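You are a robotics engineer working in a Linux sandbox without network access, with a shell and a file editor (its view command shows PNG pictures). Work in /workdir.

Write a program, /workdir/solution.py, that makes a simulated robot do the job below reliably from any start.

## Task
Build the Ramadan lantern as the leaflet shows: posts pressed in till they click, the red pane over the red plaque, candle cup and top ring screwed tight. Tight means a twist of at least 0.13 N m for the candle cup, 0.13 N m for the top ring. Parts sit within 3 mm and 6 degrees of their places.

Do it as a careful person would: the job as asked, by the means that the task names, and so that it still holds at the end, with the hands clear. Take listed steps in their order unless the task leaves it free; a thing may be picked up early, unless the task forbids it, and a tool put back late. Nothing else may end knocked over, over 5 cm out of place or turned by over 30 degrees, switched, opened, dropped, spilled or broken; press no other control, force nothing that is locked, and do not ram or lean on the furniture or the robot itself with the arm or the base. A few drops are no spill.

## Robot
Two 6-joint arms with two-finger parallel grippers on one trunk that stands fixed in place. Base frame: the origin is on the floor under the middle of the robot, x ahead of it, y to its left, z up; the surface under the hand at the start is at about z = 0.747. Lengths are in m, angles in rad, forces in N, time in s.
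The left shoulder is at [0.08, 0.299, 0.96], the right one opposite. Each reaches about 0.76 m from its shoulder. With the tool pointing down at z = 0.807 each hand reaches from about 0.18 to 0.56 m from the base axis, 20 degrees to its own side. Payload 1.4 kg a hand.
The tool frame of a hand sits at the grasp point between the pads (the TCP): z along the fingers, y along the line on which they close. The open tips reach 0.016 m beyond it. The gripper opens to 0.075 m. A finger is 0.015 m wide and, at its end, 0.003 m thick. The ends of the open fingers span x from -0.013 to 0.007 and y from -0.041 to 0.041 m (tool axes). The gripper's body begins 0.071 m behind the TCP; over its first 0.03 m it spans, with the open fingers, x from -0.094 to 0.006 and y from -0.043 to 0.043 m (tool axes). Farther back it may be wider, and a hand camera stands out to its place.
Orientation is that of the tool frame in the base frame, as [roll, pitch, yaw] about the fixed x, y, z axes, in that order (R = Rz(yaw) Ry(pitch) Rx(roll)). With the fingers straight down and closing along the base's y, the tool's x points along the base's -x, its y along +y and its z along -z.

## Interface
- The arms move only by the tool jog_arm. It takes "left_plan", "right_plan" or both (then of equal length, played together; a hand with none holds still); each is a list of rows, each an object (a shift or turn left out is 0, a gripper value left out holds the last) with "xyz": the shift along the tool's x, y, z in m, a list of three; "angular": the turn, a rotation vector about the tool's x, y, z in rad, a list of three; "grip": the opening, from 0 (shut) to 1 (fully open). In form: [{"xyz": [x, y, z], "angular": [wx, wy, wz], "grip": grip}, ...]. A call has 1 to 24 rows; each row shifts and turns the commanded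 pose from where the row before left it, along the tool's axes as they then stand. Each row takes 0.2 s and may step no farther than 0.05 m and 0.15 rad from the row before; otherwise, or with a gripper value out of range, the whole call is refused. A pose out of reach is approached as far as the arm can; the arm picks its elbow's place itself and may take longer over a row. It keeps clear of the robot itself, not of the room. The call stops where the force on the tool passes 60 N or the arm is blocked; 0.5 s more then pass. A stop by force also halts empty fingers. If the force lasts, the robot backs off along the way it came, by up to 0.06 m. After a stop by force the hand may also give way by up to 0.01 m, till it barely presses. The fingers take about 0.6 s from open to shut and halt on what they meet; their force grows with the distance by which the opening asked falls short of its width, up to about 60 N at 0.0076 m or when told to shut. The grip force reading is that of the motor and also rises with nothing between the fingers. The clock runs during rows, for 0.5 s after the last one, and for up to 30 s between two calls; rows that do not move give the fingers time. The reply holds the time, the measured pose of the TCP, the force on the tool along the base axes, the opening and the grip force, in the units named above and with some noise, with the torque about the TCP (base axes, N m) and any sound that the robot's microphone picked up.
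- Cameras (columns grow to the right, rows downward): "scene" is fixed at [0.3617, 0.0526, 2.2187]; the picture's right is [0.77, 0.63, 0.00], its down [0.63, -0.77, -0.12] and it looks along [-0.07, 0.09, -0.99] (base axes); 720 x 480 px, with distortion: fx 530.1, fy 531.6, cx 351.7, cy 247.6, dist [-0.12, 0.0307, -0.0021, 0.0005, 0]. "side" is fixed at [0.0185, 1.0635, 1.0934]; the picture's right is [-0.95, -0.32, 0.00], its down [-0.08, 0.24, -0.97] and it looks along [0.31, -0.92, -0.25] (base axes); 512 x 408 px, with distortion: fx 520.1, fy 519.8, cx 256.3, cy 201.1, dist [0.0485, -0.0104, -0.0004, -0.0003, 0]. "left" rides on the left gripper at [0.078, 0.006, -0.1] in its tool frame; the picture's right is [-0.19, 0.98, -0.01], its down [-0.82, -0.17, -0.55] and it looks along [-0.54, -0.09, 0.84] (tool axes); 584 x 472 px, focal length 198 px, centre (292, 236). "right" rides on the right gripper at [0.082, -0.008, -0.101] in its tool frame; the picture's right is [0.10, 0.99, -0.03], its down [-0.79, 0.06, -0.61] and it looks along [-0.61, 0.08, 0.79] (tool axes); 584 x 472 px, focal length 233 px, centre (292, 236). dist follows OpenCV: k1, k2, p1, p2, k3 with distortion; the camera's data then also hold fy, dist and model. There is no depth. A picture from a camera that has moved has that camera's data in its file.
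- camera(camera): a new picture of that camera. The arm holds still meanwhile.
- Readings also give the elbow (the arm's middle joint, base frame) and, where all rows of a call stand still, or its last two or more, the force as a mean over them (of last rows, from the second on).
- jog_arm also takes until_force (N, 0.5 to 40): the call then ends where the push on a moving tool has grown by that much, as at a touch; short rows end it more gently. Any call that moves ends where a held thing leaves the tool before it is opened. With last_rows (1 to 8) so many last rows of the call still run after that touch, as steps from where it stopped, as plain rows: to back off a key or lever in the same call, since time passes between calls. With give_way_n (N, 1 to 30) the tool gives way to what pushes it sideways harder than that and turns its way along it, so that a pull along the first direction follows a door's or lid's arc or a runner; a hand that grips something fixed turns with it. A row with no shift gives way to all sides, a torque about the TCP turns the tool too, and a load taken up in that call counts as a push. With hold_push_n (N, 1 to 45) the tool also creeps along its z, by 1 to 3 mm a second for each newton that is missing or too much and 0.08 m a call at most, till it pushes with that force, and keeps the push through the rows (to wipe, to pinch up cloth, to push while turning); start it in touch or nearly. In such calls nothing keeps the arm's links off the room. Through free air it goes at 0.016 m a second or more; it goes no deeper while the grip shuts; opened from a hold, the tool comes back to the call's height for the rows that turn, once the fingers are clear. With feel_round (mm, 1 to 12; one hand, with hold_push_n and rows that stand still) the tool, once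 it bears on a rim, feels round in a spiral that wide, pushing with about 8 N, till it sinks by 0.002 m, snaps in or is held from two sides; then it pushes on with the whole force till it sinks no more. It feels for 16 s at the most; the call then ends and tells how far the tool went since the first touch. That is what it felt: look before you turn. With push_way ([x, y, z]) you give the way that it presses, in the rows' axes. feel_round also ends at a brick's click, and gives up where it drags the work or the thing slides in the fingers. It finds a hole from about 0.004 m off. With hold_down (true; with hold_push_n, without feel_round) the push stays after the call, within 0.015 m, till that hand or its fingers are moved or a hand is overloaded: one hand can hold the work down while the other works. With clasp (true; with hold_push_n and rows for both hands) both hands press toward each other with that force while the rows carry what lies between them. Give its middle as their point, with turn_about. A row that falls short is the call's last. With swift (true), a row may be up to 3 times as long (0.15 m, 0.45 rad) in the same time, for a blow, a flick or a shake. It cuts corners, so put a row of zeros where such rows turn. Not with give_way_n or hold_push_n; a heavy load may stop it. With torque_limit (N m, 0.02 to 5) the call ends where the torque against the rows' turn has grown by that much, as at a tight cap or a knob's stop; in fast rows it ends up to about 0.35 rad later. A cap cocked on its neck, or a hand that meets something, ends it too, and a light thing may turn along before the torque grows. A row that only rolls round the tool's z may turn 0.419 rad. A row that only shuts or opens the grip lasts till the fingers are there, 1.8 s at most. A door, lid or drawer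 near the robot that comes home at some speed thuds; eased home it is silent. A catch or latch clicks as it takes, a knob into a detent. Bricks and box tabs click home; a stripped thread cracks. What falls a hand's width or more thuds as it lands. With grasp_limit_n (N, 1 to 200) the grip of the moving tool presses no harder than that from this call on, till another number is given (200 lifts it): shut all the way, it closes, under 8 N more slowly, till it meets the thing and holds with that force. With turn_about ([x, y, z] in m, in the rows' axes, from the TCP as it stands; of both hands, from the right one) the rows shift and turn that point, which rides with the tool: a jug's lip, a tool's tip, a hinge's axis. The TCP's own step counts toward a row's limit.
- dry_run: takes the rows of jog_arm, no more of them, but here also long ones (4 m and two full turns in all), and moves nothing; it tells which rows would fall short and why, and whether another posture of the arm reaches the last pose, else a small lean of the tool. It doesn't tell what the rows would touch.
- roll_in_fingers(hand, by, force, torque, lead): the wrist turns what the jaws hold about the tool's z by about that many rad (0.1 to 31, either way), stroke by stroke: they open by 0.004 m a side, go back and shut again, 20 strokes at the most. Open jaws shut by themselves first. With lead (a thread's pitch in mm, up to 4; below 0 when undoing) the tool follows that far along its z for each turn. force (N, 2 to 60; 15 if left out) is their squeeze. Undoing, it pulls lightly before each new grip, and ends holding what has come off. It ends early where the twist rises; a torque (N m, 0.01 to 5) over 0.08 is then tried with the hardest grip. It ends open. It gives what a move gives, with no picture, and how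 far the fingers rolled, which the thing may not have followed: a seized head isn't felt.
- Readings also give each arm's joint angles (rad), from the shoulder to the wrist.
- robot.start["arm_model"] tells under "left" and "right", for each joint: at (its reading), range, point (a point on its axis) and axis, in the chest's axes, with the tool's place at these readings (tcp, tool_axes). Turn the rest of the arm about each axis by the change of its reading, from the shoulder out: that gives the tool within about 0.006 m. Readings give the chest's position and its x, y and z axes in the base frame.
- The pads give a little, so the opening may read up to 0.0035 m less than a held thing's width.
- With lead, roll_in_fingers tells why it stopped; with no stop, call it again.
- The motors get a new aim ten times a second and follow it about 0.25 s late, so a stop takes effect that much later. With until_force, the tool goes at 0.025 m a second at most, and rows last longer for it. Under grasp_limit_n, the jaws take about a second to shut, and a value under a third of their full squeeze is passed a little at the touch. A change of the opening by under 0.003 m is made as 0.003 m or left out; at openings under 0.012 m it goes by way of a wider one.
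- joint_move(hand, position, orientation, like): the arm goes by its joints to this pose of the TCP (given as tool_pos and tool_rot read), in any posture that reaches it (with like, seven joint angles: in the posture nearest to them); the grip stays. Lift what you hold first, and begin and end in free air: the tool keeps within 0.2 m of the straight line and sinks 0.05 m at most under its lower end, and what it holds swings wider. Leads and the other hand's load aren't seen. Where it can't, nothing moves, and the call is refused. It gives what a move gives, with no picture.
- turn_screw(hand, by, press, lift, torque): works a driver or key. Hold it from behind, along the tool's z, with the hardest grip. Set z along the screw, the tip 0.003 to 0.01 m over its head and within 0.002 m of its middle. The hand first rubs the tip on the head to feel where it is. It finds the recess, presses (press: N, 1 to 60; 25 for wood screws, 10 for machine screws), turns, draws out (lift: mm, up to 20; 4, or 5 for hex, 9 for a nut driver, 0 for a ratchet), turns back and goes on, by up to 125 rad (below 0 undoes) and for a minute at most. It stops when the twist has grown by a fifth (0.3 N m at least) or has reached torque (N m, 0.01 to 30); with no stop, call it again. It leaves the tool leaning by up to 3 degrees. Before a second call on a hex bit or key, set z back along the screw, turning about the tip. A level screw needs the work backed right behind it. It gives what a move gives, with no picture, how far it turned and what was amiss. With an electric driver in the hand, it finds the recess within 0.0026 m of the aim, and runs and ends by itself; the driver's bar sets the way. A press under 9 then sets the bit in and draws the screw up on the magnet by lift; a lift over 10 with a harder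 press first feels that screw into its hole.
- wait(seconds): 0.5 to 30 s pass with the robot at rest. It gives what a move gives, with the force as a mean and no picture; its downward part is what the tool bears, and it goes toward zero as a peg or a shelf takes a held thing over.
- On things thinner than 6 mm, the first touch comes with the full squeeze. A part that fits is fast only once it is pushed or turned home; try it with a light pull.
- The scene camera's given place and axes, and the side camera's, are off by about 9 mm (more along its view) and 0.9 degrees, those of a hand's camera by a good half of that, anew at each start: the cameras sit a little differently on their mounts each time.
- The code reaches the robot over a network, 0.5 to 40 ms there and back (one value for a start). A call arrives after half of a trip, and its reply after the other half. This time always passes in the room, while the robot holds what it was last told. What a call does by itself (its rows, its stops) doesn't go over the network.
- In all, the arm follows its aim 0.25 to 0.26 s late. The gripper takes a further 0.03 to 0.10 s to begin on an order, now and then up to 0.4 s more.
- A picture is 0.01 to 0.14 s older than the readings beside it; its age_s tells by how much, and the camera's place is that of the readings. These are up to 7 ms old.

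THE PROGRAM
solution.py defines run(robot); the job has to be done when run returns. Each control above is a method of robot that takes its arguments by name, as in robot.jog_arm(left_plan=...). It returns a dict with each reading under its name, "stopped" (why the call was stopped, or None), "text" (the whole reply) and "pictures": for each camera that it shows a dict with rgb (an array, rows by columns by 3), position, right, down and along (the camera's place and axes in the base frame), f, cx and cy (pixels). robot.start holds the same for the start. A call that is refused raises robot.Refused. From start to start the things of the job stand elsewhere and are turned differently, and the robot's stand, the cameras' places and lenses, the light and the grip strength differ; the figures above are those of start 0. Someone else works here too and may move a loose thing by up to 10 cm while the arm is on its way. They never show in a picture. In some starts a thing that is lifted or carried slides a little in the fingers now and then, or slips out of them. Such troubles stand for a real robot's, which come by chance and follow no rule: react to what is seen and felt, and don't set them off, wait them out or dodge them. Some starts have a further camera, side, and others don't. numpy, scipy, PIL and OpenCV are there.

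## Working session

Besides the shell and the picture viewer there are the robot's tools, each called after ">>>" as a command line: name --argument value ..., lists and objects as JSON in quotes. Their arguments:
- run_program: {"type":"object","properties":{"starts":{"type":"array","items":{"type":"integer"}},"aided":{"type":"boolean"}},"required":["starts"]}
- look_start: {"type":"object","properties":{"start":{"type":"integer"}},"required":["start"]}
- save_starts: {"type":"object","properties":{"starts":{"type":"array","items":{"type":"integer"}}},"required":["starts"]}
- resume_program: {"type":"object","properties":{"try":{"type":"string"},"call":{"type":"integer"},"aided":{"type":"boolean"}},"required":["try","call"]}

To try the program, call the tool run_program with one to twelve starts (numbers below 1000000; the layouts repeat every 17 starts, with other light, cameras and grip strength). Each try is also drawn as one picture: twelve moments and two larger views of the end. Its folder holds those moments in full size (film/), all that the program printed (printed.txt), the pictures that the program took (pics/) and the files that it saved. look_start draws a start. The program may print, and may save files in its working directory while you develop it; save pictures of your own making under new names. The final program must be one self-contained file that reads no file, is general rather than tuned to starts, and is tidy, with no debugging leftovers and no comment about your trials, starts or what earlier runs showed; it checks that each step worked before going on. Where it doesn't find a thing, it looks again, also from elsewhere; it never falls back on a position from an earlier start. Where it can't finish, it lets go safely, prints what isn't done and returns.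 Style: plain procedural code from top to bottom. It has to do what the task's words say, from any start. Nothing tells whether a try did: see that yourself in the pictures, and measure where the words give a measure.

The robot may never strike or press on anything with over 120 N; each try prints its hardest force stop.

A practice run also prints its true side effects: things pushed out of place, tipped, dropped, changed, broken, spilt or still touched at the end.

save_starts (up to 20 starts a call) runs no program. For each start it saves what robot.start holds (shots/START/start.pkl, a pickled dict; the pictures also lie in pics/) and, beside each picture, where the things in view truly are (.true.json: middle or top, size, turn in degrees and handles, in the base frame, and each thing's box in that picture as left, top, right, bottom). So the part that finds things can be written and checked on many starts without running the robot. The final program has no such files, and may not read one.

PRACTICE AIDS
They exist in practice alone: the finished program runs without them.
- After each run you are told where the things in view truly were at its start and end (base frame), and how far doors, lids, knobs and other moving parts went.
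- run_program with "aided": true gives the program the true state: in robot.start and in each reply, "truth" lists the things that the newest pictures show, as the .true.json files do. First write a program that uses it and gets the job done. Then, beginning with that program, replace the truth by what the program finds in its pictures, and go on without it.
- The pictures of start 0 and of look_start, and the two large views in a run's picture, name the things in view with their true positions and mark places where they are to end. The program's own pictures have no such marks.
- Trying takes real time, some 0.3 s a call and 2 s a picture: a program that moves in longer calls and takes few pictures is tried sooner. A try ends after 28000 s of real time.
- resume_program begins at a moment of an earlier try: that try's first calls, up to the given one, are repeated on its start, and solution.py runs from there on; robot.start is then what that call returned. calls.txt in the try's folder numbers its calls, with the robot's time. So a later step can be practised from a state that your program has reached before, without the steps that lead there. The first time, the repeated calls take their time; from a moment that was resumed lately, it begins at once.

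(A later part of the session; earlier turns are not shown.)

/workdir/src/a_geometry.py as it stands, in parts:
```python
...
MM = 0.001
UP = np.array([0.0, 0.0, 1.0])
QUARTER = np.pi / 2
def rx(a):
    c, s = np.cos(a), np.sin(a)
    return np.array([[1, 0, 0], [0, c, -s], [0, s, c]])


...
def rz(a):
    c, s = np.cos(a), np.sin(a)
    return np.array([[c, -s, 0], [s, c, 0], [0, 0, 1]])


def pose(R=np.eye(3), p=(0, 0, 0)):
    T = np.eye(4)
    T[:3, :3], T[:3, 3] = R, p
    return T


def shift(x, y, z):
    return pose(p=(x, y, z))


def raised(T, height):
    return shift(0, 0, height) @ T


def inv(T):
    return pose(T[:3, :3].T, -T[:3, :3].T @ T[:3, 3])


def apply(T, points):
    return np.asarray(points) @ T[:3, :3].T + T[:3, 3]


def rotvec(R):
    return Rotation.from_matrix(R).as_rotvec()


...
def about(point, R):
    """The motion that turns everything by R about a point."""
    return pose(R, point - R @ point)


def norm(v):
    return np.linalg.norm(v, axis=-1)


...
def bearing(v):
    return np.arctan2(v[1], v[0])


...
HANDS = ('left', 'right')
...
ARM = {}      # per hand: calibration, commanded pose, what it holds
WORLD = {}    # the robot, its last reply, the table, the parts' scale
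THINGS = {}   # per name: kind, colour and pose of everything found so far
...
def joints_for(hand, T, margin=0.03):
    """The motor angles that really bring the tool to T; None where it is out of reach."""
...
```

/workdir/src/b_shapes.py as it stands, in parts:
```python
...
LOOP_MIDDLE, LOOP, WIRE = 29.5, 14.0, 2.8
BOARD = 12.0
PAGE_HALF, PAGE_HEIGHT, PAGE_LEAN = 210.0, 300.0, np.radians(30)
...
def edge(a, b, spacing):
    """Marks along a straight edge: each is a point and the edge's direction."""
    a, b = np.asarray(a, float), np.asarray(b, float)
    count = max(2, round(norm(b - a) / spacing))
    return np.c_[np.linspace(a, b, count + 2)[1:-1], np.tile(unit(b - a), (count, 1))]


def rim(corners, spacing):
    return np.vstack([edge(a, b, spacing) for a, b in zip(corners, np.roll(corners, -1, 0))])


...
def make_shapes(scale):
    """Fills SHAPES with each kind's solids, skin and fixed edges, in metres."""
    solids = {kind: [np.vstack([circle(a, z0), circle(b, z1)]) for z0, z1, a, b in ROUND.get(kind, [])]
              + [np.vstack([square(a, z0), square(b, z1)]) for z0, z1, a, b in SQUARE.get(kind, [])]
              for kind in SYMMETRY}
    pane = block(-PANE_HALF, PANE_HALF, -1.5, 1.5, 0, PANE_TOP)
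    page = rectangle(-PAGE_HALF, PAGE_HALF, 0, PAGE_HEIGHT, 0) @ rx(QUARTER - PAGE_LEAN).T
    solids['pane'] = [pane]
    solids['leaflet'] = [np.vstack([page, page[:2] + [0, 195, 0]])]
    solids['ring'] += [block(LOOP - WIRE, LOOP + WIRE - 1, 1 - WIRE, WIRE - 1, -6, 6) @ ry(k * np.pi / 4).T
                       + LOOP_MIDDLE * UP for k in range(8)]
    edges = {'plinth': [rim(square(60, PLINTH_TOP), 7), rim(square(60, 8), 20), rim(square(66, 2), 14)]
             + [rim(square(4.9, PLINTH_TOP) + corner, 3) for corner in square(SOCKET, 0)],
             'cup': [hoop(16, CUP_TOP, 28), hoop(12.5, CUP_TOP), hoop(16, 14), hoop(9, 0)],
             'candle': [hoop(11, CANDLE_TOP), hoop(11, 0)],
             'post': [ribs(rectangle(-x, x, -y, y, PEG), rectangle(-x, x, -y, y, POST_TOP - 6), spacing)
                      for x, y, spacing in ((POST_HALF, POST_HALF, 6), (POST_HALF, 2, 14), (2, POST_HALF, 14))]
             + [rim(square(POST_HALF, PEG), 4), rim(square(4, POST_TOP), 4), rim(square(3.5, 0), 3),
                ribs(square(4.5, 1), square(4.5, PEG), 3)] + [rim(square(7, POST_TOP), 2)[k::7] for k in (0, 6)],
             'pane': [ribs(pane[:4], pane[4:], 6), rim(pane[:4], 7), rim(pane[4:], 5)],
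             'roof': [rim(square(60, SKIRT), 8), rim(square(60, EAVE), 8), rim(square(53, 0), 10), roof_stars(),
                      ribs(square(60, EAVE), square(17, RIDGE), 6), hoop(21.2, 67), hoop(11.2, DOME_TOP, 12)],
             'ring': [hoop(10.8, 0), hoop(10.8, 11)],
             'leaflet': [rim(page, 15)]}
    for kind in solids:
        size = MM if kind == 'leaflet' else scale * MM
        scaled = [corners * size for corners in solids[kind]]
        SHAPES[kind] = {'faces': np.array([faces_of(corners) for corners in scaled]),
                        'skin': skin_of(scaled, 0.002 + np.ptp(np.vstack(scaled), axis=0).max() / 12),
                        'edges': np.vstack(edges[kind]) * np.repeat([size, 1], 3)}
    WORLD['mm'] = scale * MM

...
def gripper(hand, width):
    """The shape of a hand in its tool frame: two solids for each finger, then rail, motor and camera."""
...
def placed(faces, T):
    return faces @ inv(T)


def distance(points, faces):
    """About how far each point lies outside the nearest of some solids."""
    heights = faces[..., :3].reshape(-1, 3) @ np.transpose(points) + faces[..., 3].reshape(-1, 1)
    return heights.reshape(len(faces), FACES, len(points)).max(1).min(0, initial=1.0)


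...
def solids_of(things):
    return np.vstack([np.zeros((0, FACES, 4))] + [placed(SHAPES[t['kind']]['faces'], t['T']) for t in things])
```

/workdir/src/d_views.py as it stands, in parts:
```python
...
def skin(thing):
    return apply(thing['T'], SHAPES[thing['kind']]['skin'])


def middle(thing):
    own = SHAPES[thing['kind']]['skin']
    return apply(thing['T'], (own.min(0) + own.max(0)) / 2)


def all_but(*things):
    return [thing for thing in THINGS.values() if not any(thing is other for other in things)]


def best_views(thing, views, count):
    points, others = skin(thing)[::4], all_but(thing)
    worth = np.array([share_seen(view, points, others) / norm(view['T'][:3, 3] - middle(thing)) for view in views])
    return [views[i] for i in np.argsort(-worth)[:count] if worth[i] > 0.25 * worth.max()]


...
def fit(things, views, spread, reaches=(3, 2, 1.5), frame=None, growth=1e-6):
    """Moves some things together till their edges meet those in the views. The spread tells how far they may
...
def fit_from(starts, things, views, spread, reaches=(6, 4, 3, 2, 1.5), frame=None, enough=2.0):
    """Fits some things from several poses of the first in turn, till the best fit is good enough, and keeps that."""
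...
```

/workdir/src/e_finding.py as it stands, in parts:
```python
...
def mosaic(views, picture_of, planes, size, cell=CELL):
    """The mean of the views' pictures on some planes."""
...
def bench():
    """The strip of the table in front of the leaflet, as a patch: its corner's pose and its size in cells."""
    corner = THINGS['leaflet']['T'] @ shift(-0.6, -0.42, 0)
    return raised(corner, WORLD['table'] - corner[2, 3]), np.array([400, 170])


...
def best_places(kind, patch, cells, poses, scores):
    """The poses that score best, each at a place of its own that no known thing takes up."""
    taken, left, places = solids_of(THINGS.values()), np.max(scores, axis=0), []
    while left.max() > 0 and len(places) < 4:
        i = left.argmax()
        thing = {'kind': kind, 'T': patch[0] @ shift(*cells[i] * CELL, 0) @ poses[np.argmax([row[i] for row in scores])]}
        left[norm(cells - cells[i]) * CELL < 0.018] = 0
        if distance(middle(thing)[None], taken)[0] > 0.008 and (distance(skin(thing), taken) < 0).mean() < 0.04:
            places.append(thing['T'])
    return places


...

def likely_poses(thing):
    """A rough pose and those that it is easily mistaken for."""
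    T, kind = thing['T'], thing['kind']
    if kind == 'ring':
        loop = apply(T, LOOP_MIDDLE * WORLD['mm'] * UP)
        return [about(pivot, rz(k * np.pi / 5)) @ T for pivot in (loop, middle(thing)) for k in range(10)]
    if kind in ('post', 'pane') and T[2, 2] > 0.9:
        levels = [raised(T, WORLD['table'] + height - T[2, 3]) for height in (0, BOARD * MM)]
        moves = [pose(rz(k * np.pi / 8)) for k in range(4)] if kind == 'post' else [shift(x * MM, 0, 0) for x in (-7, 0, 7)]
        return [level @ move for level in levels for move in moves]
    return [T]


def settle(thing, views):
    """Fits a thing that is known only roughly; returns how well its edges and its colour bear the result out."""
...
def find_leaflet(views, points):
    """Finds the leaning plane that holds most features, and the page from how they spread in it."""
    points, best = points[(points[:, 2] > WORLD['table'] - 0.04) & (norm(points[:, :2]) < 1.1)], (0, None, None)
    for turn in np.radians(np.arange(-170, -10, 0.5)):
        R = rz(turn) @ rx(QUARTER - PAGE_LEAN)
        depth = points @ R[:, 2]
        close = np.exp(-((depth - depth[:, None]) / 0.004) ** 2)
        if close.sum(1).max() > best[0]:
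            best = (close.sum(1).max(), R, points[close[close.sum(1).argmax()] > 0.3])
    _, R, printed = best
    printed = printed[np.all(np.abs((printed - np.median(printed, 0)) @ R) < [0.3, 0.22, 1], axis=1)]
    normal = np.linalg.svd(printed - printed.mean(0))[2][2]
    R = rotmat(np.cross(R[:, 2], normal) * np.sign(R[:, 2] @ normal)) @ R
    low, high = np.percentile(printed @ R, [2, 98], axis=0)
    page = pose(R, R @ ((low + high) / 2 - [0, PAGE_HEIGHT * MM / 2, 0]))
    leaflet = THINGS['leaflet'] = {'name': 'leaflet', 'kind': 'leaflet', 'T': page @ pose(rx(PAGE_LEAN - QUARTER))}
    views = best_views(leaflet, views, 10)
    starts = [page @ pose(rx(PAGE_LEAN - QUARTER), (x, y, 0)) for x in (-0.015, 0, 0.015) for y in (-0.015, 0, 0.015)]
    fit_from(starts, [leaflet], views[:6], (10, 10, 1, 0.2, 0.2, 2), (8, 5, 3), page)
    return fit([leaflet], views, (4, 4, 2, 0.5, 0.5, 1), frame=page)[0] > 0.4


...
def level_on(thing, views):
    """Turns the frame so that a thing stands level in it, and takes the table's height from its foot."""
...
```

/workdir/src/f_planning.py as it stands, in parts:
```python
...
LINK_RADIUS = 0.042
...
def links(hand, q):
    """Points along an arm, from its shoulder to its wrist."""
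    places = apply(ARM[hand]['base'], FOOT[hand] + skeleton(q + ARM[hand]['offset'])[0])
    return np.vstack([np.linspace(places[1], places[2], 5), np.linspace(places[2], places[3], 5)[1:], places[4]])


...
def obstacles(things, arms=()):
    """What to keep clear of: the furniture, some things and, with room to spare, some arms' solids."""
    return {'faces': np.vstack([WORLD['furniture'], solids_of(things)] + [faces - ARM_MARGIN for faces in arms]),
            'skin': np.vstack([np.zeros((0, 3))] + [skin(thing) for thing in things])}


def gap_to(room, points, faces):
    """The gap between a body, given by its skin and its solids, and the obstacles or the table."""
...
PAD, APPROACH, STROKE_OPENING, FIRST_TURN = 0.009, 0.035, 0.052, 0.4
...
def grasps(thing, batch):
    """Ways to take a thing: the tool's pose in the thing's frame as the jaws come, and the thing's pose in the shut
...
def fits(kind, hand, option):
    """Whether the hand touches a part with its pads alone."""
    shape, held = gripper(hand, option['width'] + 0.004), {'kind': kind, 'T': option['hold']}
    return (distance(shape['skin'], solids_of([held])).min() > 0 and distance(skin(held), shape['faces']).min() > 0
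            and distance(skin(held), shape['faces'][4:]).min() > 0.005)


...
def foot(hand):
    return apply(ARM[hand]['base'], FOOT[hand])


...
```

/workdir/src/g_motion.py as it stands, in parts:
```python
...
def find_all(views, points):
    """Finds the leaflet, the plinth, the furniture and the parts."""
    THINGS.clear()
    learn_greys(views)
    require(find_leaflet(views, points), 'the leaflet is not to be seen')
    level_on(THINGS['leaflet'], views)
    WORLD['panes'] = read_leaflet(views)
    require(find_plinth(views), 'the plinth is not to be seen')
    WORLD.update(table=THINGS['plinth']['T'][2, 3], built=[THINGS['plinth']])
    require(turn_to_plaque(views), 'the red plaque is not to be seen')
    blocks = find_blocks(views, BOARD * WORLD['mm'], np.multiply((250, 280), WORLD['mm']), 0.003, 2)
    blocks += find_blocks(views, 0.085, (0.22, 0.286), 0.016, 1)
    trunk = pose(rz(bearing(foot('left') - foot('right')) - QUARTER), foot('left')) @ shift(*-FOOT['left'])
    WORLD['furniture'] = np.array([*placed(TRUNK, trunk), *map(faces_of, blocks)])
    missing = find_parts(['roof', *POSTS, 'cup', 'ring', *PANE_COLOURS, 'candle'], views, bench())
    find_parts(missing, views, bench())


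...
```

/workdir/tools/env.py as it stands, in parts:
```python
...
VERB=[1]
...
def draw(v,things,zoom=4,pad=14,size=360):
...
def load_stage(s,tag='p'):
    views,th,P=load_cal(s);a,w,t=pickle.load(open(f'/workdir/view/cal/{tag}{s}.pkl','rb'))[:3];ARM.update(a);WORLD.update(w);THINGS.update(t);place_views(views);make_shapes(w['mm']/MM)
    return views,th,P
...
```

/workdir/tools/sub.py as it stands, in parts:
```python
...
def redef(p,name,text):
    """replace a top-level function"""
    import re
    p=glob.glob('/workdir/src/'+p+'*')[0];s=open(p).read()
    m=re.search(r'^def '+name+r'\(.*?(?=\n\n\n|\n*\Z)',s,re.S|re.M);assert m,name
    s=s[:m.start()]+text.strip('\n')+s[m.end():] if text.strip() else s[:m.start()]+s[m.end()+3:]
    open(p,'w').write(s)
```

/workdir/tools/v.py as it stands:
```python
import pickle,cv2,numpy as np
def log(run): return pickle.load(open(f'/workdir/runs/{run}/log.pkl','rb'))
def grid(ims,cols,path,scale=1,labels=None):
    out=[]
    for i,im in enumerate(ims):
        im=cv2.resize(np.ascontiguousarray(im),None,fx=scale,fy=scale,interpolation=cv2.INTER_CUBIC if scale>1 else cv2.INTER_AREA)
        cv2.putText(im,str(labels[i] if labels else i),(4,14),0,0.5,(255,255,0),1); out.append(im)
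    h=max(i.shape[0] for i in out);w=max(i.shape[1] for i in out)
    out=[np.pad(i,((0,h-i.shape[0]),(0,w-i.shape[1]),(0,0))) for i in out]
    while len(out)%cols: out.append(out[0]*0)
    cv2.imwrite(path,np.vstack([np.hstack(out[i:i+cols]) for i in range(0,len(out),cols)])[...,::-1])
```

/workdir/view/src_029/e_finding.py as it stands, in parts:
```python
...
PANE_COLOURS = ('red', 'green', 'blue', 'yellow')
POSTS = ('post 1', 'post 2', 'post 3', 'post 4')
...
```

```bash
cd /workdir; cat > tools/t9.py <<'EOF'
exec(open('/workdir/tools/env.py').read())
VERB[0]=0;ims=[]
for s in map(int,sys.argv[1:]):
    a,w,t,W=pickle.load(open(f'view/cal/d{s}.pkl','rb'))
    views,th,P=load_stage(s,'d')
    names=[n for n in THINGS if n.split()[0] in th and n!='leaflet'];A=np.array([middle(THINGS[n]) for n in names])
    B=np.array([min(th[n.split()[0]],key=lambda t:norm(apply(W,a)-t['centre']))['centre'] for n,a in zip(names,A)]);w=(norm(apply(W,A)-B)<0.015)&(np.array(names)!='plinth')
    e=(A-B)[w,2];c=np.linalg.lstsq(np.c_[A[w,:2]-A[w,:2].mean(0),np.ones(w.sum())],e,rcond=None)[0]
    L=THINGS['leaflet'];bv=best_views(L,views,10);T=L['T'];sc=fit([L],bv,(1e-3,)*6)[0]
    Q=apply(ARM['left']['base'],P);q=apply(inv(bench()[0]),Q);ok=(np.abs(q[:,2]-0.006)<0.03)&(q[:,0]>0)&(q[:,0]<1.2)&(q[:,1]>0)&(q[:,1]<0.42)
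    print(s,'levelled by',np.degrees(rotvec(ARM['left']['base'][:3,:3]))[:2],'left slope',np.degrees(c[:2]),'score %.2f'%sc,'plinth lean',np.degrees(THINGS['plinth']['T'][:2,2]),'dz',round((T[2,3]-WORLD['table'])*1000,1),'pts',ok.sum())
    if s==14: ims=[draw(v,[L],size=500) for v in bv[:6]]
if ims: grid(ims,3,'view/a.png')
EOF
python3 tools/t9.py 0 1 2 3 4 5 6 7 8 9 10 11 12 13 14 15 16
```

```text
0 levelled by [-0.24 -0.64] left slope [-0.27 -0.2 ] score 0.77 plinth lean [0.17 0.3 ] dz 2.9 pts 31
1 levelled by [ 0.03 -0.71] left slope [-0.03  0.06] score 0.96 plinth lean [0.26 0.08] dz 3.6 pts 36
2 levelled by [-0.06 -1.24] left slope [ 0.01 -0.15] score 0.96 plinth lean [0.18 0.05] dz 5.0 pts 15
3 levelled by [-0.18 -0.79] left slope [0.38 0.03] score 0.97 plinth lean [-0.    0.13] dz 2.7 pts 26
4 levelled by [ 0.05 -1.15] left slope [0.28 0.06] score 0.91 plinth lean [-0.15  0.13] dz 3.5 pts 30
5 levelled by [-0.2  -0.49] left slope [-0.38  0.08] score 0.94 plinth lean [0.36 0.06] dz 2.3 pts 27
6 levelled by [ 0.28 -0.78] left slope [-0.3  -0.13] score 0.94 plinth lean [ 0.04 -0.15] dz 3.6 pts 15
7 levelled by [-0.23 -0.24] left slope [-0.19  0.06] score 0.97 plinth lean [0.04 0.03] dz 4.6 pts 30
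8 levelled by [-0.03 -0.68] left slope [-0.28 -0.11] score 0.95 plinth lean [0.16 0.08] dz 3.6 pts 20
9 levelled by [-0.09 -1.1 ] left slope [ 0.03 -0.  ] score 0.95 plinth lean [0.16 0.03] dz 3.4 pts 15
10 levelled by [ 0.02 -0.76] left slope [ 0.02 -0.04] score 0.93 plinth lean [ 0.08 -0.03] dz 2.5 pts 15
11 levelled by [-0.02 -1.52] left slope [ 0.44 -0.1 ] score 0.96 plinth lean [-0.39  0.08] dz 3.6 pts 21
12 levelled by [ 0.29 -0.88] left slope [0.12 0.12] score 0.92 plinth lean [ 0.11 -0.11] dz 2.6 pts 18
13 levelled by [ 0.12 -0.31] left slope [0.2  0.13] score 0.94 plinth lean [0.13 0.05] dz 3.5 pts 29
14 levelled by [ 1.59 -0.82] left slope [0.16 1.31] score 0.76 plinth lean [-0.14 -1.13] dz 3.3 pts 52
15 levelled by [-0.18  0.  ] left slope [-0.27  0.09] score 0.91 plinth lean [0.07 0.04] dz 3.4 pts 42
16 levelled by [ 0.09 -1.15] left slope [0.04 0.18] score 0.95 plinth lean [ 0.11 -0.04] dz 3.6 pts 29
```

View /workdir/view/a.png

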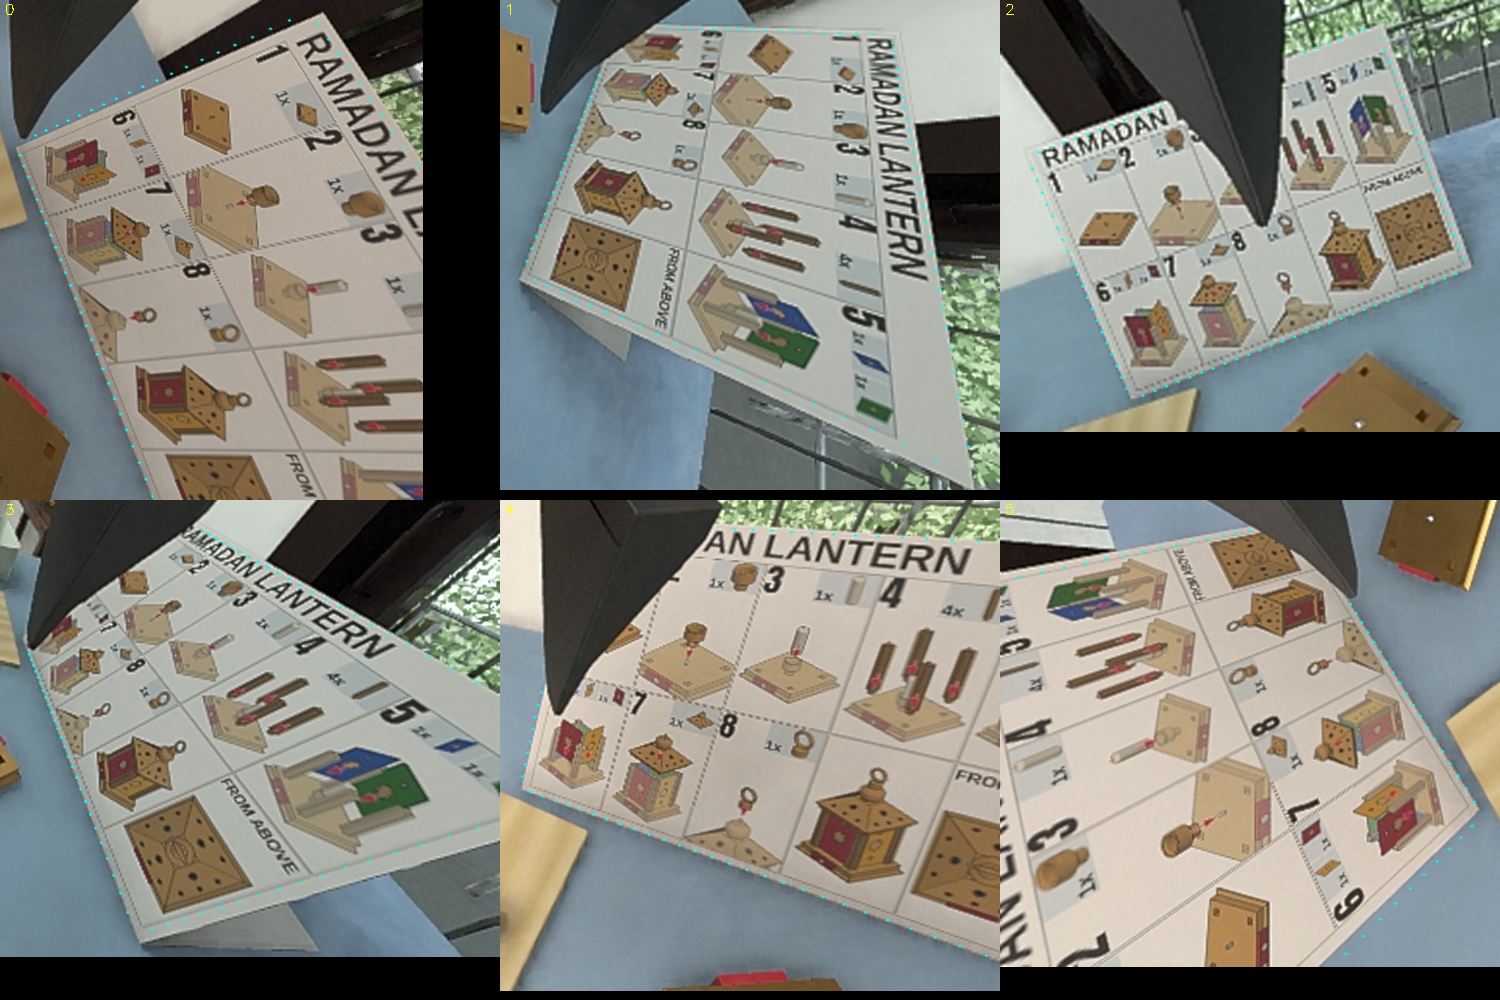

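```bash
cd /workdir; cat > /tmp/a.py <<'EOF'
exec(open('/workdir/tools/env.py').read())
VERB[0]=0
for s in (1,3,7):
    views,th,P=load_stage(s,'d');L=THINGS['leaflet'];page=L['T']@pose(rx(QUARTER-PAGE_LEAN))
    im=mosaic(best_views(L,views,6),lambda v:v['rgb'],[page@shift(-0.22,-0.01,0)],np.array([880,640]),0.0005)[0].mean(2)
    d=cv2.blur(im,(13,13))-im
    px=np.percentile((cv2.blur(im,(1,13))-im)[:,40:500],30,axis=1);py=np.percentile((cv2.blur(im,(13,1))-im)[40:840],30,axis=0)
    f=lambda p,o:[(i/2-o,round(float(p[i]),1)) for i in range(2,len(p)-2) if p[i]==p[max(0,i-5):i+6].max() and p[i]>2]
    print(f(px,220));print(f(py,10))
EOF
python3 /tmp/a.py
```

```text
[(-212.0, 5.6), (-201.0, 3.4), (-120.5, 7.0), (-41.0, 6.6), (39.5, 8.4), (120.0, 6.5), (200.0, 2.9), (210.5, 8.5)]
[(-2.5, 7.7), (7.0, 7.6), (138.5, 13.7), (269.0, 11.5), (301.5, 21.2)]
[(-211.5, 12.3), (-200.5, 11.1), (-120.0, 10.0), (-41.5, 6.2), (40.0, 10.2), (120.5, 5.0), (201.5, 2.2), (213.5, 3.5)]
[(-2.0, 15.0), (6.0, 8.8), (138.0, 14.9), (269.0, 16.4), (301.5, 6.2)]
[(-211.0, 6.2), (-200.5, 4.8), (-121.5, 8.8), (-41.5, 5.9), (39.0, 6.7), (119.0, 4.2), (200.5, 2.2), (211.5, 5.5)]
[(-2.5, 5.4), (7.5, 3.9), (138.5, 11.0), (269.0, 8.3), (302.0, 8.1)]
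```

```bash
cd /workdir; python3 - <<'EOF'
import sys
sys.path.insert(0,'/workdir/tools'); from sub import *
sub('b_',"""    solids['pane'] = [pane]
""","""    ruled = np.array([[(x, 7, 0), (x, 269, 0)] for x in (-120.3, -40.1, 40.1, 120.3)]
                     + [[(-200, y, 0), (200, y, 0)] for y in (138, 269)]) @ rx(QUARTER - PAGE_LEAN).T
    solids['pane'] = [pane]
""","'leaflet': [rim(page, 15)]}","'leaflet': [rim(page, 12)] + [edge(a, b, 25) for a, b in ruled]}")
sub('e_',"""    starts = [page @ pose(rx(PAGE_LEAN - QUARTER), (x, y, 0)) for x in (-0.015, 0, 0.015) for y in (-0.015, 0, 0.015)]
    fit_from(starts, [leaflet], views[:6], (10, 10, 1, 0.2, 0.2, 2), (8, 5, 3), page)
""","""    for step, reaches in ((0.015, (8, 5, 3)), (0.006, (5, 4, 3, 2))):
        starts = [shift(*R @ [x, y, 0]) @ leaflet['T'] for x, y in product((-step, 0, step), repeat=2)]
        fit_from(starts, [leaflet], views[:6], (10, 10, 1, 0.2, 0.2, 2), reaches, page)
""")
EOF
(python3 tools/det.py 0 14 11 > /tmp/d1.txt 2>&1 & V=2 python3 tools/det.py 4 8 > /tmp/d2.txt 2>&1; wait); cat /tmp/d1.txt; grep -E "yellow|ring|^[0-9]" /tmp/d2.txt; python3 tools/t9.py 0 14 11 4 8
```

```text
0 86 3 s 1.004 [] pl 93[-2 -1 -3 y-1] ro 110 po 114 po 112 po 115 po 89[3 -3 -17 y-6] cu 117 ri 102[1 -1 -3 y3] re 116 gr 115 bl 114 ye 116 ca 111
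14 85 3 s 1.002 [] pl 90[-1 -1 -3 y0] ro 110 po 115 po 113[0 1 3 y0] po 116[1 1 2 y0] po 117[1 1 2 y-0] cu 112 ri 90[-1 1 0 y-5] re 118[-1 -1 -2 y0] gr 115 bl 116 ye 118 ca 108
11 71 3 s 0.996 [] pl 80[0 1 -3 y-0] ro 111 po 108 po 111 po 89[1 -0 2 y23] po 101 cu 115 ri 85[-1 -0 3 y5] re 104 gr 97 bl 94 ye 118 ca 105
leaflet {'green': array([ 0.34,  0.53, -0.28], dtype=float32), 'blue': array([-0.85, -0.42,  0.68], dtype=float32), 'yellow': array([ 0.6 , -0.43, -0.46], dtype=float32)}
   try ring [205.86 617.25 759.27] 0.993 0.676
   try yellow [ 33.71 727.09 799.98] 0.199 -0.241
   try yellow [ 20.95 748.48 799.33] 0.347 -0.085
   try yellow [ -0.77 779.99 797.95] 0.656 0.184
   try yellow [ 36.14 723.01 793.28] 0.235 -0.244
4 80 3 s 0.999 [] pl 90 ro 106 po 82[1 -2 0 y-17] po 99 po 95[1 -2 -0 y19] po 109 cu 117 ri 99[1 -0 -1 y4] re 107 gr 102[-8 2 4 y-1] bl 109[-2 1 1 y0] ye 66[-666 707 -6 y-16] ca 94[-2 1 2 y0]
leaflet {'green': array([-0.22,  0.42,  0.58], dtype=float32), 'blue': array([ 0.6 , -1.07, -0.5 ], dtype=float32), 'yellow': array([-0.45,  0.77, -0.4 ], dtype=float32)}
   try ring [132.92 770.23 766.77] 0.854 0.221
   try yellow [504.98  12.54 825.28] 1.098 0.576
8 77 3 s 1.001 [] pl 92[0 1 -3 y-0] ro 105 po 108 po 90[4 -2 -0 y0] po 114 po 102[1 0 -5 y6] cu 116 ri 85[1 -5 -1 y-7] re 92[-1 2 2 y0] gr 101[-1 2 1 y-2] bl 98[-0 2 3 y-0] ye 110[-2 1 3 y0] ca 102
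0 levelled by [-0.23 -0.4 ] left slope [-0.59 -0.18] score 0.88 plinth lean [0.42 0.29] dz 1.3 pts 32
14 levelled by [ 0.51 -0.12] left slope [-0.54  0.26] score 0.89 plinth lean [ 0.58 -0.05] dz 1.9 pts 52
11 levelled by [ 0.   -1.93] left slope [ 0.55 -0.01] score 0.91 plinth lean [-0.78  0.1 ] dz 6.3 pts 21
4 levelled by [ 0.34 -1.4 ] left slope [0.58 0.45] score 0.90 plinth lean [-0.41 -0.16] dz 5.6 pts 29
8 levelled by [-0.33 -0.43] left slope [-0.1  -0.35] score 0.90 plinth lean [0.4  0.37] dz 1.4 pts 20
```

```bash
cd /workdir; python3 - <<'EOF'
import sys
sys.path.insert(0,'/workdir/tools'); from sub import *
sub('g_',"    WORLD.update(table=THINGS['plinth']['T'][2, 3], built=[THINGS['plinth']])\n","    level_on(THINGS['plinth'], views)\n    WORLD['built'] = [THINGS['plinth']]\n")
sub('e_',"""        if distance(middle(thing)[None], taken)[0] > 0.008 and (distance(skin(thing), taken) < 0).mean() < 0.04:
""","""        if (distance([middle(thing)], taken)[0] > 0 and (distance(skin(thing), taken) < -0.002).mean() < 0.04
                and distance([middle(thing)], WORLD['furniture'])[0] > -0.004):
""")
EOF
grep -n "taken" src/e_*.py
```

```text
127:    taken, left, places = solids_of(THINGS.values()), np.max(scores, axis=0), []
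132:        if (distance([middle(thing)], taken)[0] > 0 and (distance(skin(thing), taken) < -0.002).mean() < 0.04
205:    """A rough pose and those that it is easily mistaken for."""
```

```bash
cd /workdir; python3 - <<'EOF'
import sys
sys.path.insert(0,'/workdir/tools'); from sub import *
sub('e_',"if (distance([middle(thing)], taken)[0] > 0 and","if (distance([middle(thing) + 0.01 * UP], taken)[0] > 0.008 and")
redef('e_','likely_poses','''
def likely_poses(thing):
    """A rough pose and those that it is easily mistaken for."""
    T, kind = thing['T'], thing['kind']
    if kind == 'ring' and T[2, 2] < 0.9:
        loop = apply(T, LOOP_MIDDLE * WORLD['mm'] * UP)
        return [raised(about(pivot, rz(k * np.pi / 5)) @ T, height * MM)
                for pivot, height in ((loop, 0), (middle(thing), 0), (loop, 4), (loop, -4)) for k in range(10)]
    if T[2, 2] < 0.9:
        return [about(middle(thing), rz(turn)) @ T @ shift(0, 0, z * MM) for turn in (0, np.pi) for z in (0, -6, 6)]
    levels = [T] + [raised(T, WORLD['table'] + height - T[2, 3]) for height in (0, BOARD * MM) if kind in ('post', 'pane')]
    moves = [shift(x * MM, 0, 0) for x in (0, -7, 7)] if kind == 'pane' else [pose(rz(k * np.pi / 8)) for k in range(8)]
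    return [level @ move for level in levels for move in moves[:{'post': 4, 'pane': 3, 'ring': 8}.get(kind, 1)]]
''')
EOF
(python3 tools/det.py 0 1 2 3 4 5 6 7 8 > /tmp/d1.txt 2>&1 & python3 tools/det.py 9 10 11 12 13 14 15 16 > /tmp/d2.txt 2>&1; wait); cat /tmp/d1.txt /tmp/d2.txt;  python3 tools/t9.py 0 1 2 3 4 5 6 7 8 9 10 11 12 13 14 15 16 | cut -c1-70
```

```text
Still running in the background as job /tmp/bash_jobs.1000/16b6570a6093 (pid 6651).
```

```bash
cat /tmp/bash_jobs.1000/16b6570a6093/stdout; cd /workdir; (python3 tools/t3.py 0 1 2 3 4 5 6 7 > /tmp/d1.txt 2>&1 & python3 tools/t3.py 8 9 10 11 12 13 14 15 16 > /tmp/d2.txt 2>&1; wait); cat /tmp/d1.txt /tmp/d2.txt
```

```text
0 82 3 s 1.004 [] pl 93[-1 -0 -3 y-1] ro 110 po 114 po 113 po 115 po 89[-0 -3 3 y18] cu 116 ri 100 re 116 gr 115 bl 114 ye 115 ca 111
1 69 3 s 1.004 [] pl 90[1 -0 -3 y-0] ro 94 po 101[-0 -1 1 y-6] po 84[5 -1 -9 y16] po 110 po 112 cu 113 ri 91[0 -3 2 y2] re 102 gr 97 bl 89 ye 106 ca 92
2 76 3 s 1.009 [] pl 85[-0 1 -3 y-0] ro 98 po 109 po 108 po 107 po 93[0 -0 -1 y-9] cu 109 ri 99 re 96 gr 109 bl 104 ye 110 ca 92
3 79 3 s 0.998 [] pl 93[-1 -1 -4 y-0] ro 106 po 113 po 103[3 -2 1 y-6] po 111 po 103[-5 2 -7 y19] cu 120 ri 95 re 93 gr 94 bl 105 ye 111 ca 95
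4 68 3 s 0.999 [] pl 90[1 1 -2 y0] ro 107 po 82[2 -2 1 y-17] po 96 po 114 po 111 cu 118 ri 111 re 110 gr 102[-4 1 1 y-2] bl 110 ye 113 ca 93
5 71 3 s 1.000 [] pl 90[-0 -1 -3 y0] ro 103 po 108 po 107 po 107 po 114 cu 107 ri 104[0 -1 1 y3] re 119 gr 113 bl 111 ye 108 ca 109
6 61 3 s 1.002 [] pl 88[-1 -1 -4 y-0] ro 93 po 106 po 99 po 105[2 -2 2 y-1] po 100[3 -2 2 y-9] cu 107 ri 86[1 -2 -2 y6] re 94[-1 2 1 y0] gr 103 bl 106 ye 94[-3 1 0 y0] ca 78
7 85 3 s 1.004 [] pl 91[-1 -0 -3 y0] ro 97 po 112 po 111 po 102[0 -1 1 y-10] po 114 cu 117 ri 113[0 1 1 y3] re 102 gr 101 bl 98 ye 106 ca 82
8 82 3 s 1.001 [] pl 92[1 0 -4 y-0] ro 105 po 108 po 95[2 -3 3 y-4] po 115 po 110 cu 116 ri 72[4 -9 3 y38] re 92 gr 101 bl 99 ye 112 ca 101
9 79 3 s 0.999 [] pl 85[-1 -1 -3 y-0] ro 90 po 110 po 103 po 105 po 106 cu 107 ri 104 re 104 gr 101 bl 104 ye 104 ca 89
10 70 3 s 1.001 [] pl 93[1 -1 -4 y-0] ro 108 po 114 po 115 po 118 po 116 cu 116 ri 111 re 110 gr 110 bl 121 ye 121 ca 105
11 80 3 s 0.996 [] pl 80[-0 1 -3 y-0] ro 111 po 107 po 84[1 -2 -2 y8] po 111 po 86[-1 -1 -9 y-4] cu 114 ri 80[-1 1 3 y8] re 103 gr 97 bl 94 ye 116 ca 105
12 83 3 s 0.993 [] pl 85[-0 0 -3 y-0] ro 87[0 2 -1 y-0] po 113 po 94[1 -4 0 y-13] po 116[1 -2 -0 y0] po 105[0 -2 -0 y-0] cu 116 ri 102[-1 -3 1 y2] re 105[0 2 -0 y0] gr 101[0 3 0 y-0] bl 98[0 2 3 y-0] ye 105[0 3 -0 y0] ca 78[-2 2 0 y0]
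13 83 3 s 0.996 [] pl 87[1 0 -3 y-0] ro 90 po 104 po 104 po 81[2 -1 -7 y20] po 113 cu 103 ri 97 re 96 gr 114 bl 104 ye 101 ca 85
14 70 3 s 1.002 [] pl 90[-1 -1 -3 y0] ro 111 po 115 po 113[0 1 3 y0] po 115 po 117 cu 115[-0 1 2 y0] ri 94 re 118 gr 102[0 -1 -6 y0] bl 114 ye 117 ca 109
15 70 3 s 1.000 [] pl 88[1 -0 -3 y-0] ro 89 po 107 po 109 po 111 po 107 cu 108 ri 91[0 -1 2 y1] re 103 gr 99 bl 98 ye 107 ca 99
16 92 3 s 1.001 [] pl 89[-1 -0 -3 y0] ro 104 po 113 po 108 po 109 po 111 cu 118 ri 105 re 118 gr 112 bl 109 ye 119 ca 112
0 levelled by [ 0.06 -0.81] left slope [-0.35  0.12] score 0.88 plinth
1 levelled by [ 0.11 -0.98] left slope [0.33 0.01] score 0.87 plinth l
2 levelled by [-0.01 -1.42] left slope [ 0.18 -0.11] score 0.87 plinth
3 levelled by [-0.05 -0.79] left slope [0.5  0.28] score 0.94 plinth l
4 levelled by [ 0.18 -0.99] left slope [0.09 0.17] score 0.90 plinth l
5 levelled by [-0.13 -0.87] left slope [-0.02  0.13] score 0.88 plinth
6 levelled by [ 0.12 -0.81] left slope [-0.35 -0.28] score 0.84 plinth
7 levelled by [-0.2  -0.29] left slope [-0.12  0.1 ] score 0.85 plinth
8 levelled by [ 0.04 -0.83] left slope [-0.06 -0.02] score 0.90 plinth
9 levelled by [-0.06 -1.26] left slope [0.18 0.03] score 0.84 plinth l
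10 levelled by [-0.01 -0.84] left slope [ 0.1  -0.07] score 0.93 plint
11 levelled by [ 0.1  -1.15] left slope [ 0.83 -0.26] score 0.91 plint
12 levelled by [ 0.17 -0.99] left slope [ 0.29 -0.  ] score 0.80 plint
13 levelled by [ 0.17 -0.45] left slope [0.66 0.09] score 0.81 plinth 
14 levelled by [ 0.47 -0.69] left slope [0.37 0.3 ] score 0.89 plinth 
15 levelled by [-0.14 -0.07] left slope [-0.25  0.13] score 0.80 plint
16 levelled by [ 0.05 -1.26] left slope [0.16 0.14] score 0.88 plinth 
0 22 cupstroke 3.6 [12s move 40 r [320, 484]] ye 1.0r25 bl 0.8r35 ri 3.1l-40 stroke 3.6
1 45 cupstroke 3.6 [8s move 161 r [336, 460]] bl 1.4r35 ri 4.2l97 ->FAIL(31s) stroke 3.2
2 16 cupstroke 3.6 [11s move 139 r [434, 401]] bl 1.1r15 ri 2.3l82 stroke 2.8
3 18 cupstroke 3.6 [6s move 70 r [363, 732]] gr 1.4l45 bl 1.2l45 re 3.8l75 ->r55(3s) ->l50(3s) ri 1.8l82 stroke 3.6
4 34 cupstroke 3.6 [13s move 104 r [348, 784]] ca NONE(0) ye 1.6l45 gr 3.8l75 ->r65(1s) ->l35(1s) bl 3.7l67 ->r65(2s) ->l35(2s) re 1.7l45 ri 2.5l-60 stroke 3.2
5 49 cupstroke 3.6 [30s move 177 r [350, 410]] gr 1.6r19 ri 3.8l-60 stroke 3.6
6 25 cupstroke 3.6 [17s move 89 r [330, 825]] ye 1.4l45 re 1.0l35 ri 1.6l75 stroke 3.6
7 22 cupstroke 3.6 [17s move 178 r [373, 460]] ri 4.7l-65 stroke 2.8
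8 18 cupstroke 3.6 [10s move 63 r [331, 780]] gr 2.2l52 re 0.8l35 ri NONE(0) stroke 3.2
9 16 cupstroke 3.6 [11s move 77 r [338, 768]] ye 3.4l51s8 gr 1.2l45 bl 4.2l59s21 re 0.7l35 ri 1.6l75 stroke 3.0
10 32 cupstroke 3.6 [27s move 133 r [338, 407]] ye 1.1r15 ri 1.9l75 stroke 2.8
11 39 cupstroke 3.6 [11s move 147 r [344, 407]] ye 0.7r25 ri 4.2l104 ->FAIL(23s) stroke 3.2
12 9 cupstroke 2.0 [5s move 168 r [385, 476]] gr 1.6r45 bl 1.0r35 ri 1.8l82 stroke 3.2
13 12 cupstroke 3.6 [9s move 149 r [368, 444]] ri 2.2l90 stroke 3.6
14 23 cupstroke 3.6 [16s move 113 r [354, 443]] ri 2.3l-40 stroke 3.6
15 18 cupstroke 3.6 [12s move 132 r [349, 427]] ri 2.4l-54 stroke 3.6
16 23 cupstroke 3.6 [16s move 187 r [337, 450]] ri 2.3l82 stroke 3.2
```

```bash
cd /workdir; cat > /tmp/a.py <<'EOF'
exec(open('/workdir/tools/env.py').read())
VERB[0]=0
for s,n in ((4,'candle'),(8,'ring')):
    views,th,P=load_stage(s,'d');thing=THINGS[n];print(s,th[n],middle(thing),WORLD['table'],[norm((middle(thing)-foot(h))[:2]) for h in HANDS],thing['T'][:3,:3])
    if n=='ring':
        for p in POSTS: THINGS.pop(p)
        print('tub',distance(skin(thing),WORLD['furniture'][6:]).min(),th.keys(),[v for k,v in th.items() if 'tub' in k or 'bowl' in k])
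    room=obstacles(all_but(thing));rows=[]
    for b in range(12):
      for o in grasps(thing,b):
        T=thing['T']@o['at']
        if not(abs(T[2,1])<0.2): continue
        for h in HANDS:
            q=joints_for(h,T);q2=joints_for(h,raised(T,APPROACH))
            if q is None: continue
            shape=gripper(h,o['opening']);f=placed(shape['faces'],T)
            g=[gap_to(room,apply(T,shape['fingers']),f[[0,2]]),gap_to(room,apply(T,shape['body']),np.delete(f,[0,2],0)),distance(links(h,q)[3:],room['faces']).min()-LINK_RADIUS]
            coming = {'hold': inv(raised(T, 0.015)) @ thing['T'], 'width': o['opening'] - 0.006}
            rows.append((min(g[0]+0.007,*g[1:]),h,np.array(g)*1000,q2 is not None,fits(thing['kind'],h,o),fits(thing['kind'],h,coming),round(np.degrees(np.arccos(-T[2,2]))),q,round(o['cost'],1),o['width']))
    rows.sort(key=lambda r:-r[0]);print(len(rows))
    for r in rows[:12]: print(*r[1:])
EOF
python3 /tmp/a.py
```

```text
4 [{'name': 'lantern candle', 'centre': [0.746, 0.223, 0.792], 'size': [0.021, 0.021, 0.059], 'yaw': -54.0, 'tilt': 0, 'foot_top_z': [0.762, 0.821]}] [0.75 0.23 0.78] 0.7442244122186015 [np.float64(0.6964171257482245), np.float64(0.8777197430523519)] [[ 0.76  0.65  0.  ]
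 [-0.65  0.76  0.  ]
 [-0.   -0.    1.  ]]
2843
left [-0.54  5.52 74.36] True True True 64 [ 0.03  1.39  0.61  0.19 -0.66  0.35] 0.4 0.02081087833244237
left [ 0.03  5.26 73.46] True True True 64 [ 0.03  1.36  0.67  0.15 -0.65  0.33] 0.5 0.02081087833244237
left [ 2.09  4.93 70.68] False True True 65 [ 0.05  1.46  0.48  0.26 -0.75  0.39] 0.8 0.02081087833244237
left [ 0.74  4.86 76.82] False True True 63 [ 0.03  1.42  0.52  0.28 -0.67  0.37] 0.6 0.02081087833244237
left [-0.2   4.6  71.67] True True True 65 [ 0.02  1.32  0.77  0.05 -0.61  0.29] 0.6 0.02081087833244237
left [-0.14  4.14 69.77] True True True 66 [ 0.02  1.32  0.78  0.03 -0.62  0.29] 0.6 0.02081087833244237
left [ 0.7   3.84 70.66] True True True 65 [ 0.01  1.29  0.84 -0.01 -0.57  0.26] 0.8 0.02081087833244237
left [-0.68  3.84 71.83] True True True 65 [ 0.02  1.31  0.8   0.03 -0.58  0.27] 0.5 0.02081087833244237
left [ 0.07  3.69 69.42] True True True 66 [ 0.03  1.34  0.74  0.06 -0.65  0.31] 0.6 0.02081087833244237
left [ 0.79  3.46 72.62] True True True 65 [ 0.01  1.31  0.79  0.04 -0.58  0.27] 0.8 0.02081087833244237
left [-0.5   3.41 77.13] True True True 63 [ 0.02  1.37  0.63  0.2  -0.62  0.34] 0.5 0.02081087833244237
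left [-0.72  3.24 76.37] True True True 63 [ 0.02  1.35  0.67  0.16 -0.61  0.32] 0.5 0.02081087833244237
8 [{'name': 'top ring', 'centre': [0.129, 0.779, 0.771], 'size': [0.037, 0.023, 0.048], 'yaw': 104.0, 'tilt': 84, 'foot_top_z': [0.751, 0.792]}] [0.13 0.77 0.77] 0.7566779743959667 [np.float64(0.47328342838364396), np.float64(1.0704019125502076)] [[-0.72 -0.24  0.65]
 [ 0.57  0.35  0.75]
 [-0.4   0.91 -0.11]]
tub 0.013990846637036758 dict_keys(['plinth', 'candle', 'red', 'green', 'blue', 'yellow', 'roof', 'cup', 'post', 'ring', 'post board', 'small yellow t-shirt', 'washing tub', 'leaflet', 'pane board']) [[{'name': 'washing tub', 'centre': [-0.022, 0.828, 0.799], 'size': [0.269, 0.225, 0.082], 'yaw': 43.0, 'tilt': 0, 'foot_top_z': [0.758, 0.84]}]]
480
left [-7.33 -0.27 71.23] True True True 11 [1.36 0.87 1.34 0.76 0.09 0.59] 1.4 0.022684055395747166
left [-7.15 -0.61 70.43] True True True 10 [1.35 0.9  1.29 0.81 0.11 0.59] 1.5 0.022684055395747166
left [-7.55 -0.68 68.21] True True True 12 [1.33 0.9  1.3  0.8  0.16 0.58] 1.3 0.022684055395747166
left [-7.7   0.05 64.64] True True True 14 [1.37 0.79 1.48 0.61 0.05 0.62] 1.5 0.022684055395747166
left [-7.73  0.06 63.71] True True True 15 [1.37 0.79 1.5  0.6  0.04 0.62] 1.5 0.022684055395747166
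left [-7.76 -0.32 65.72] True True True 14 [1.37 0.8  1.47 0.62 0.06 0.61] 1.5 0.022684055395747166
left [-7.81  0.7  60.79] True True True 16 [1.38 0.77 1.53 0.56 0.01 0.63] 1.8 0.022684055395747166
left [-6.98 -0.85 68.68] True True True 12 [1.38 0.82 1.42 0.68 0.02 0.61] 1.7 0.022684055395747166
left [-7.85  0.01 59.13] True True True 17 [1.39 0.75 1.55 0.53 0.01 0.63] 1.5 0.022684055395747166
left [-7.86  1.1  68.24] True True True 13 [1.36 0.82 1.44 0.66 0.07 0.61] 1.6 0.022684055395747166
left [-7.86 -0.42 70.08] True True True 13 [1.34 0.84 1.4  0.7  0.12 0.6 ] 1.3 0.022684055395747166
left [-7.9   0.7  62.66] True True True 15 [1.37 0.78 1.51 0.58 0.04 0.62] 1.6 0.022684055395747166
```

```bash
cd /workdir; cat > /tmp/a.py <<'EOF'
exec(open('/workdir/tools/env.py').read())
VERB[0]=0
views,th,P=load_stage(4,'d');thing=THINGS['candle']
for n,t in THINGS.items(): print(n,(middle(t)-middle(thing))*1000,round(np.degrees(bearing(t['T'][:,0]))),round(1000*distance(skin(thing),solids_of([t])).min()))
rows=[]
for b in range(12):
  for o in grasps(thing,b):
    T=thing['T']@o['at'];h='left'
    q=joints_for(h,T);q2=joints_for(h,raised(T,APPROACH))
    if q is None or q2 is None: continue
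    shape=gripper(h,o['opening']);f=placed(shape['faces'],T);S=apply(T,shape['skin'])
    g={n:round(1000*min(distance(S,solids_of([t])).min(),distance(skin(t),f).min()),1) for n,t in THINGS.items() if n in (*PANE_COLOURS,'roof','leaflet')}
    g['board']=round(1000*distance(S,WORLD['furniture']).min(),1);g['table']=round(1000*(S[:,2].min()-WORLD['table']),1)
    rows.append((min(g.values()),{k:float(v) for k,v in g.items() if v<15},round(np.degrees(np.arccos(-T[2,2]))),round(np.degrees(bearing(T[:,2]))),round(o['opening'],3)))
rows.sort(key=lambda r:-r[0])
for r in rows[:8]: print(r)
for ex in ('roof','green','blue'):
    print(ex,max(rows,key=lambda r:min([15]+[v for k,v in r[1].items() if k!=ex])))
grid([draw(v,[thing],size=500,pad=60) for v in best_views(thing,views,3)],3,'view/a.png')
EOF
python3 /tmp/a.py
```

```text
leaflet [-151.72  374.39   95.49] -39 133
plinth [-258.73  198.67  -29.3 ] -51 180
roof [-192.28  -46.28   11.74] 3 66
post 1 [-575.62  347.82   30.18] 105 465
post 2 [-602.49  382.93   29.24] 35 640
post 3 [-666.8   370.69   28.87] 32 649
post 4 [-633.46  314.32   28.68] 33 589
cup [-476.14  279.84  -13.43] -37 522
ring [-543.22  391.68  -22.38] -73 376
red [-109.51 -203.81   21.85] -39 214
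green [  6.24 -39.67  22.72] -37 15
blue [-30.13 -73.71  21.66] -40 63
yellow [ -80.62 -148.49   21.26] -38 154
candle [0. 0. 0.] -41 0
(np.float64(1.0), {'green': 1.0, 'board': 13.5, 'table': 13.8}, 62, -39, np.float64(0.029))
(np.float64(0.8), {'green': 0.8, 'board': 13.1, 'table': 13.3}, 63, -38, np.float64(0.029))
(np.float64(0.8), {'green': 0.8, 'board': 8.4, 'table': 7.6}, 65, -36, np.float64(0.03))
(np.float64(0.7), {'green': 0.7, 'board': 6.5, 'table': 5.3}, 65, -35, np.float64(0.03))
(np.float64(0.7), {'green': 0.7, 'board': 3.8, 'table': 1.9}, 66, -44, np.float64(0.034))
(np.float64(0.2), {'green': 0.2, 'board': 3.1, 'table': 1.4}, 67, -30, np.float64(0.03))
(np.float64(0.1), {'green': 0.1, 'board': 5.2, 'table': 3.7}, 66, -39, np.float64(0.033))
(np.float64(-0.0), {'green': -0.0, 'board': 3.7, 'table': 2.0}, 66, -29, np.float64(0.029))
roof (np.float64(1.0), {'green': 1.0, 'board': 13.5, 'table': 13.8}, 62, -39, np.float64(0.029))
green (np.float64(-1.1), {'green': -1.1}, 61, -37, np.float64(0.033))
blue (np.float64(1.0), {'green': 1.0, 'board': 13.5, 'table': 13.8}, 62, -39, np.float64(0.029))
```

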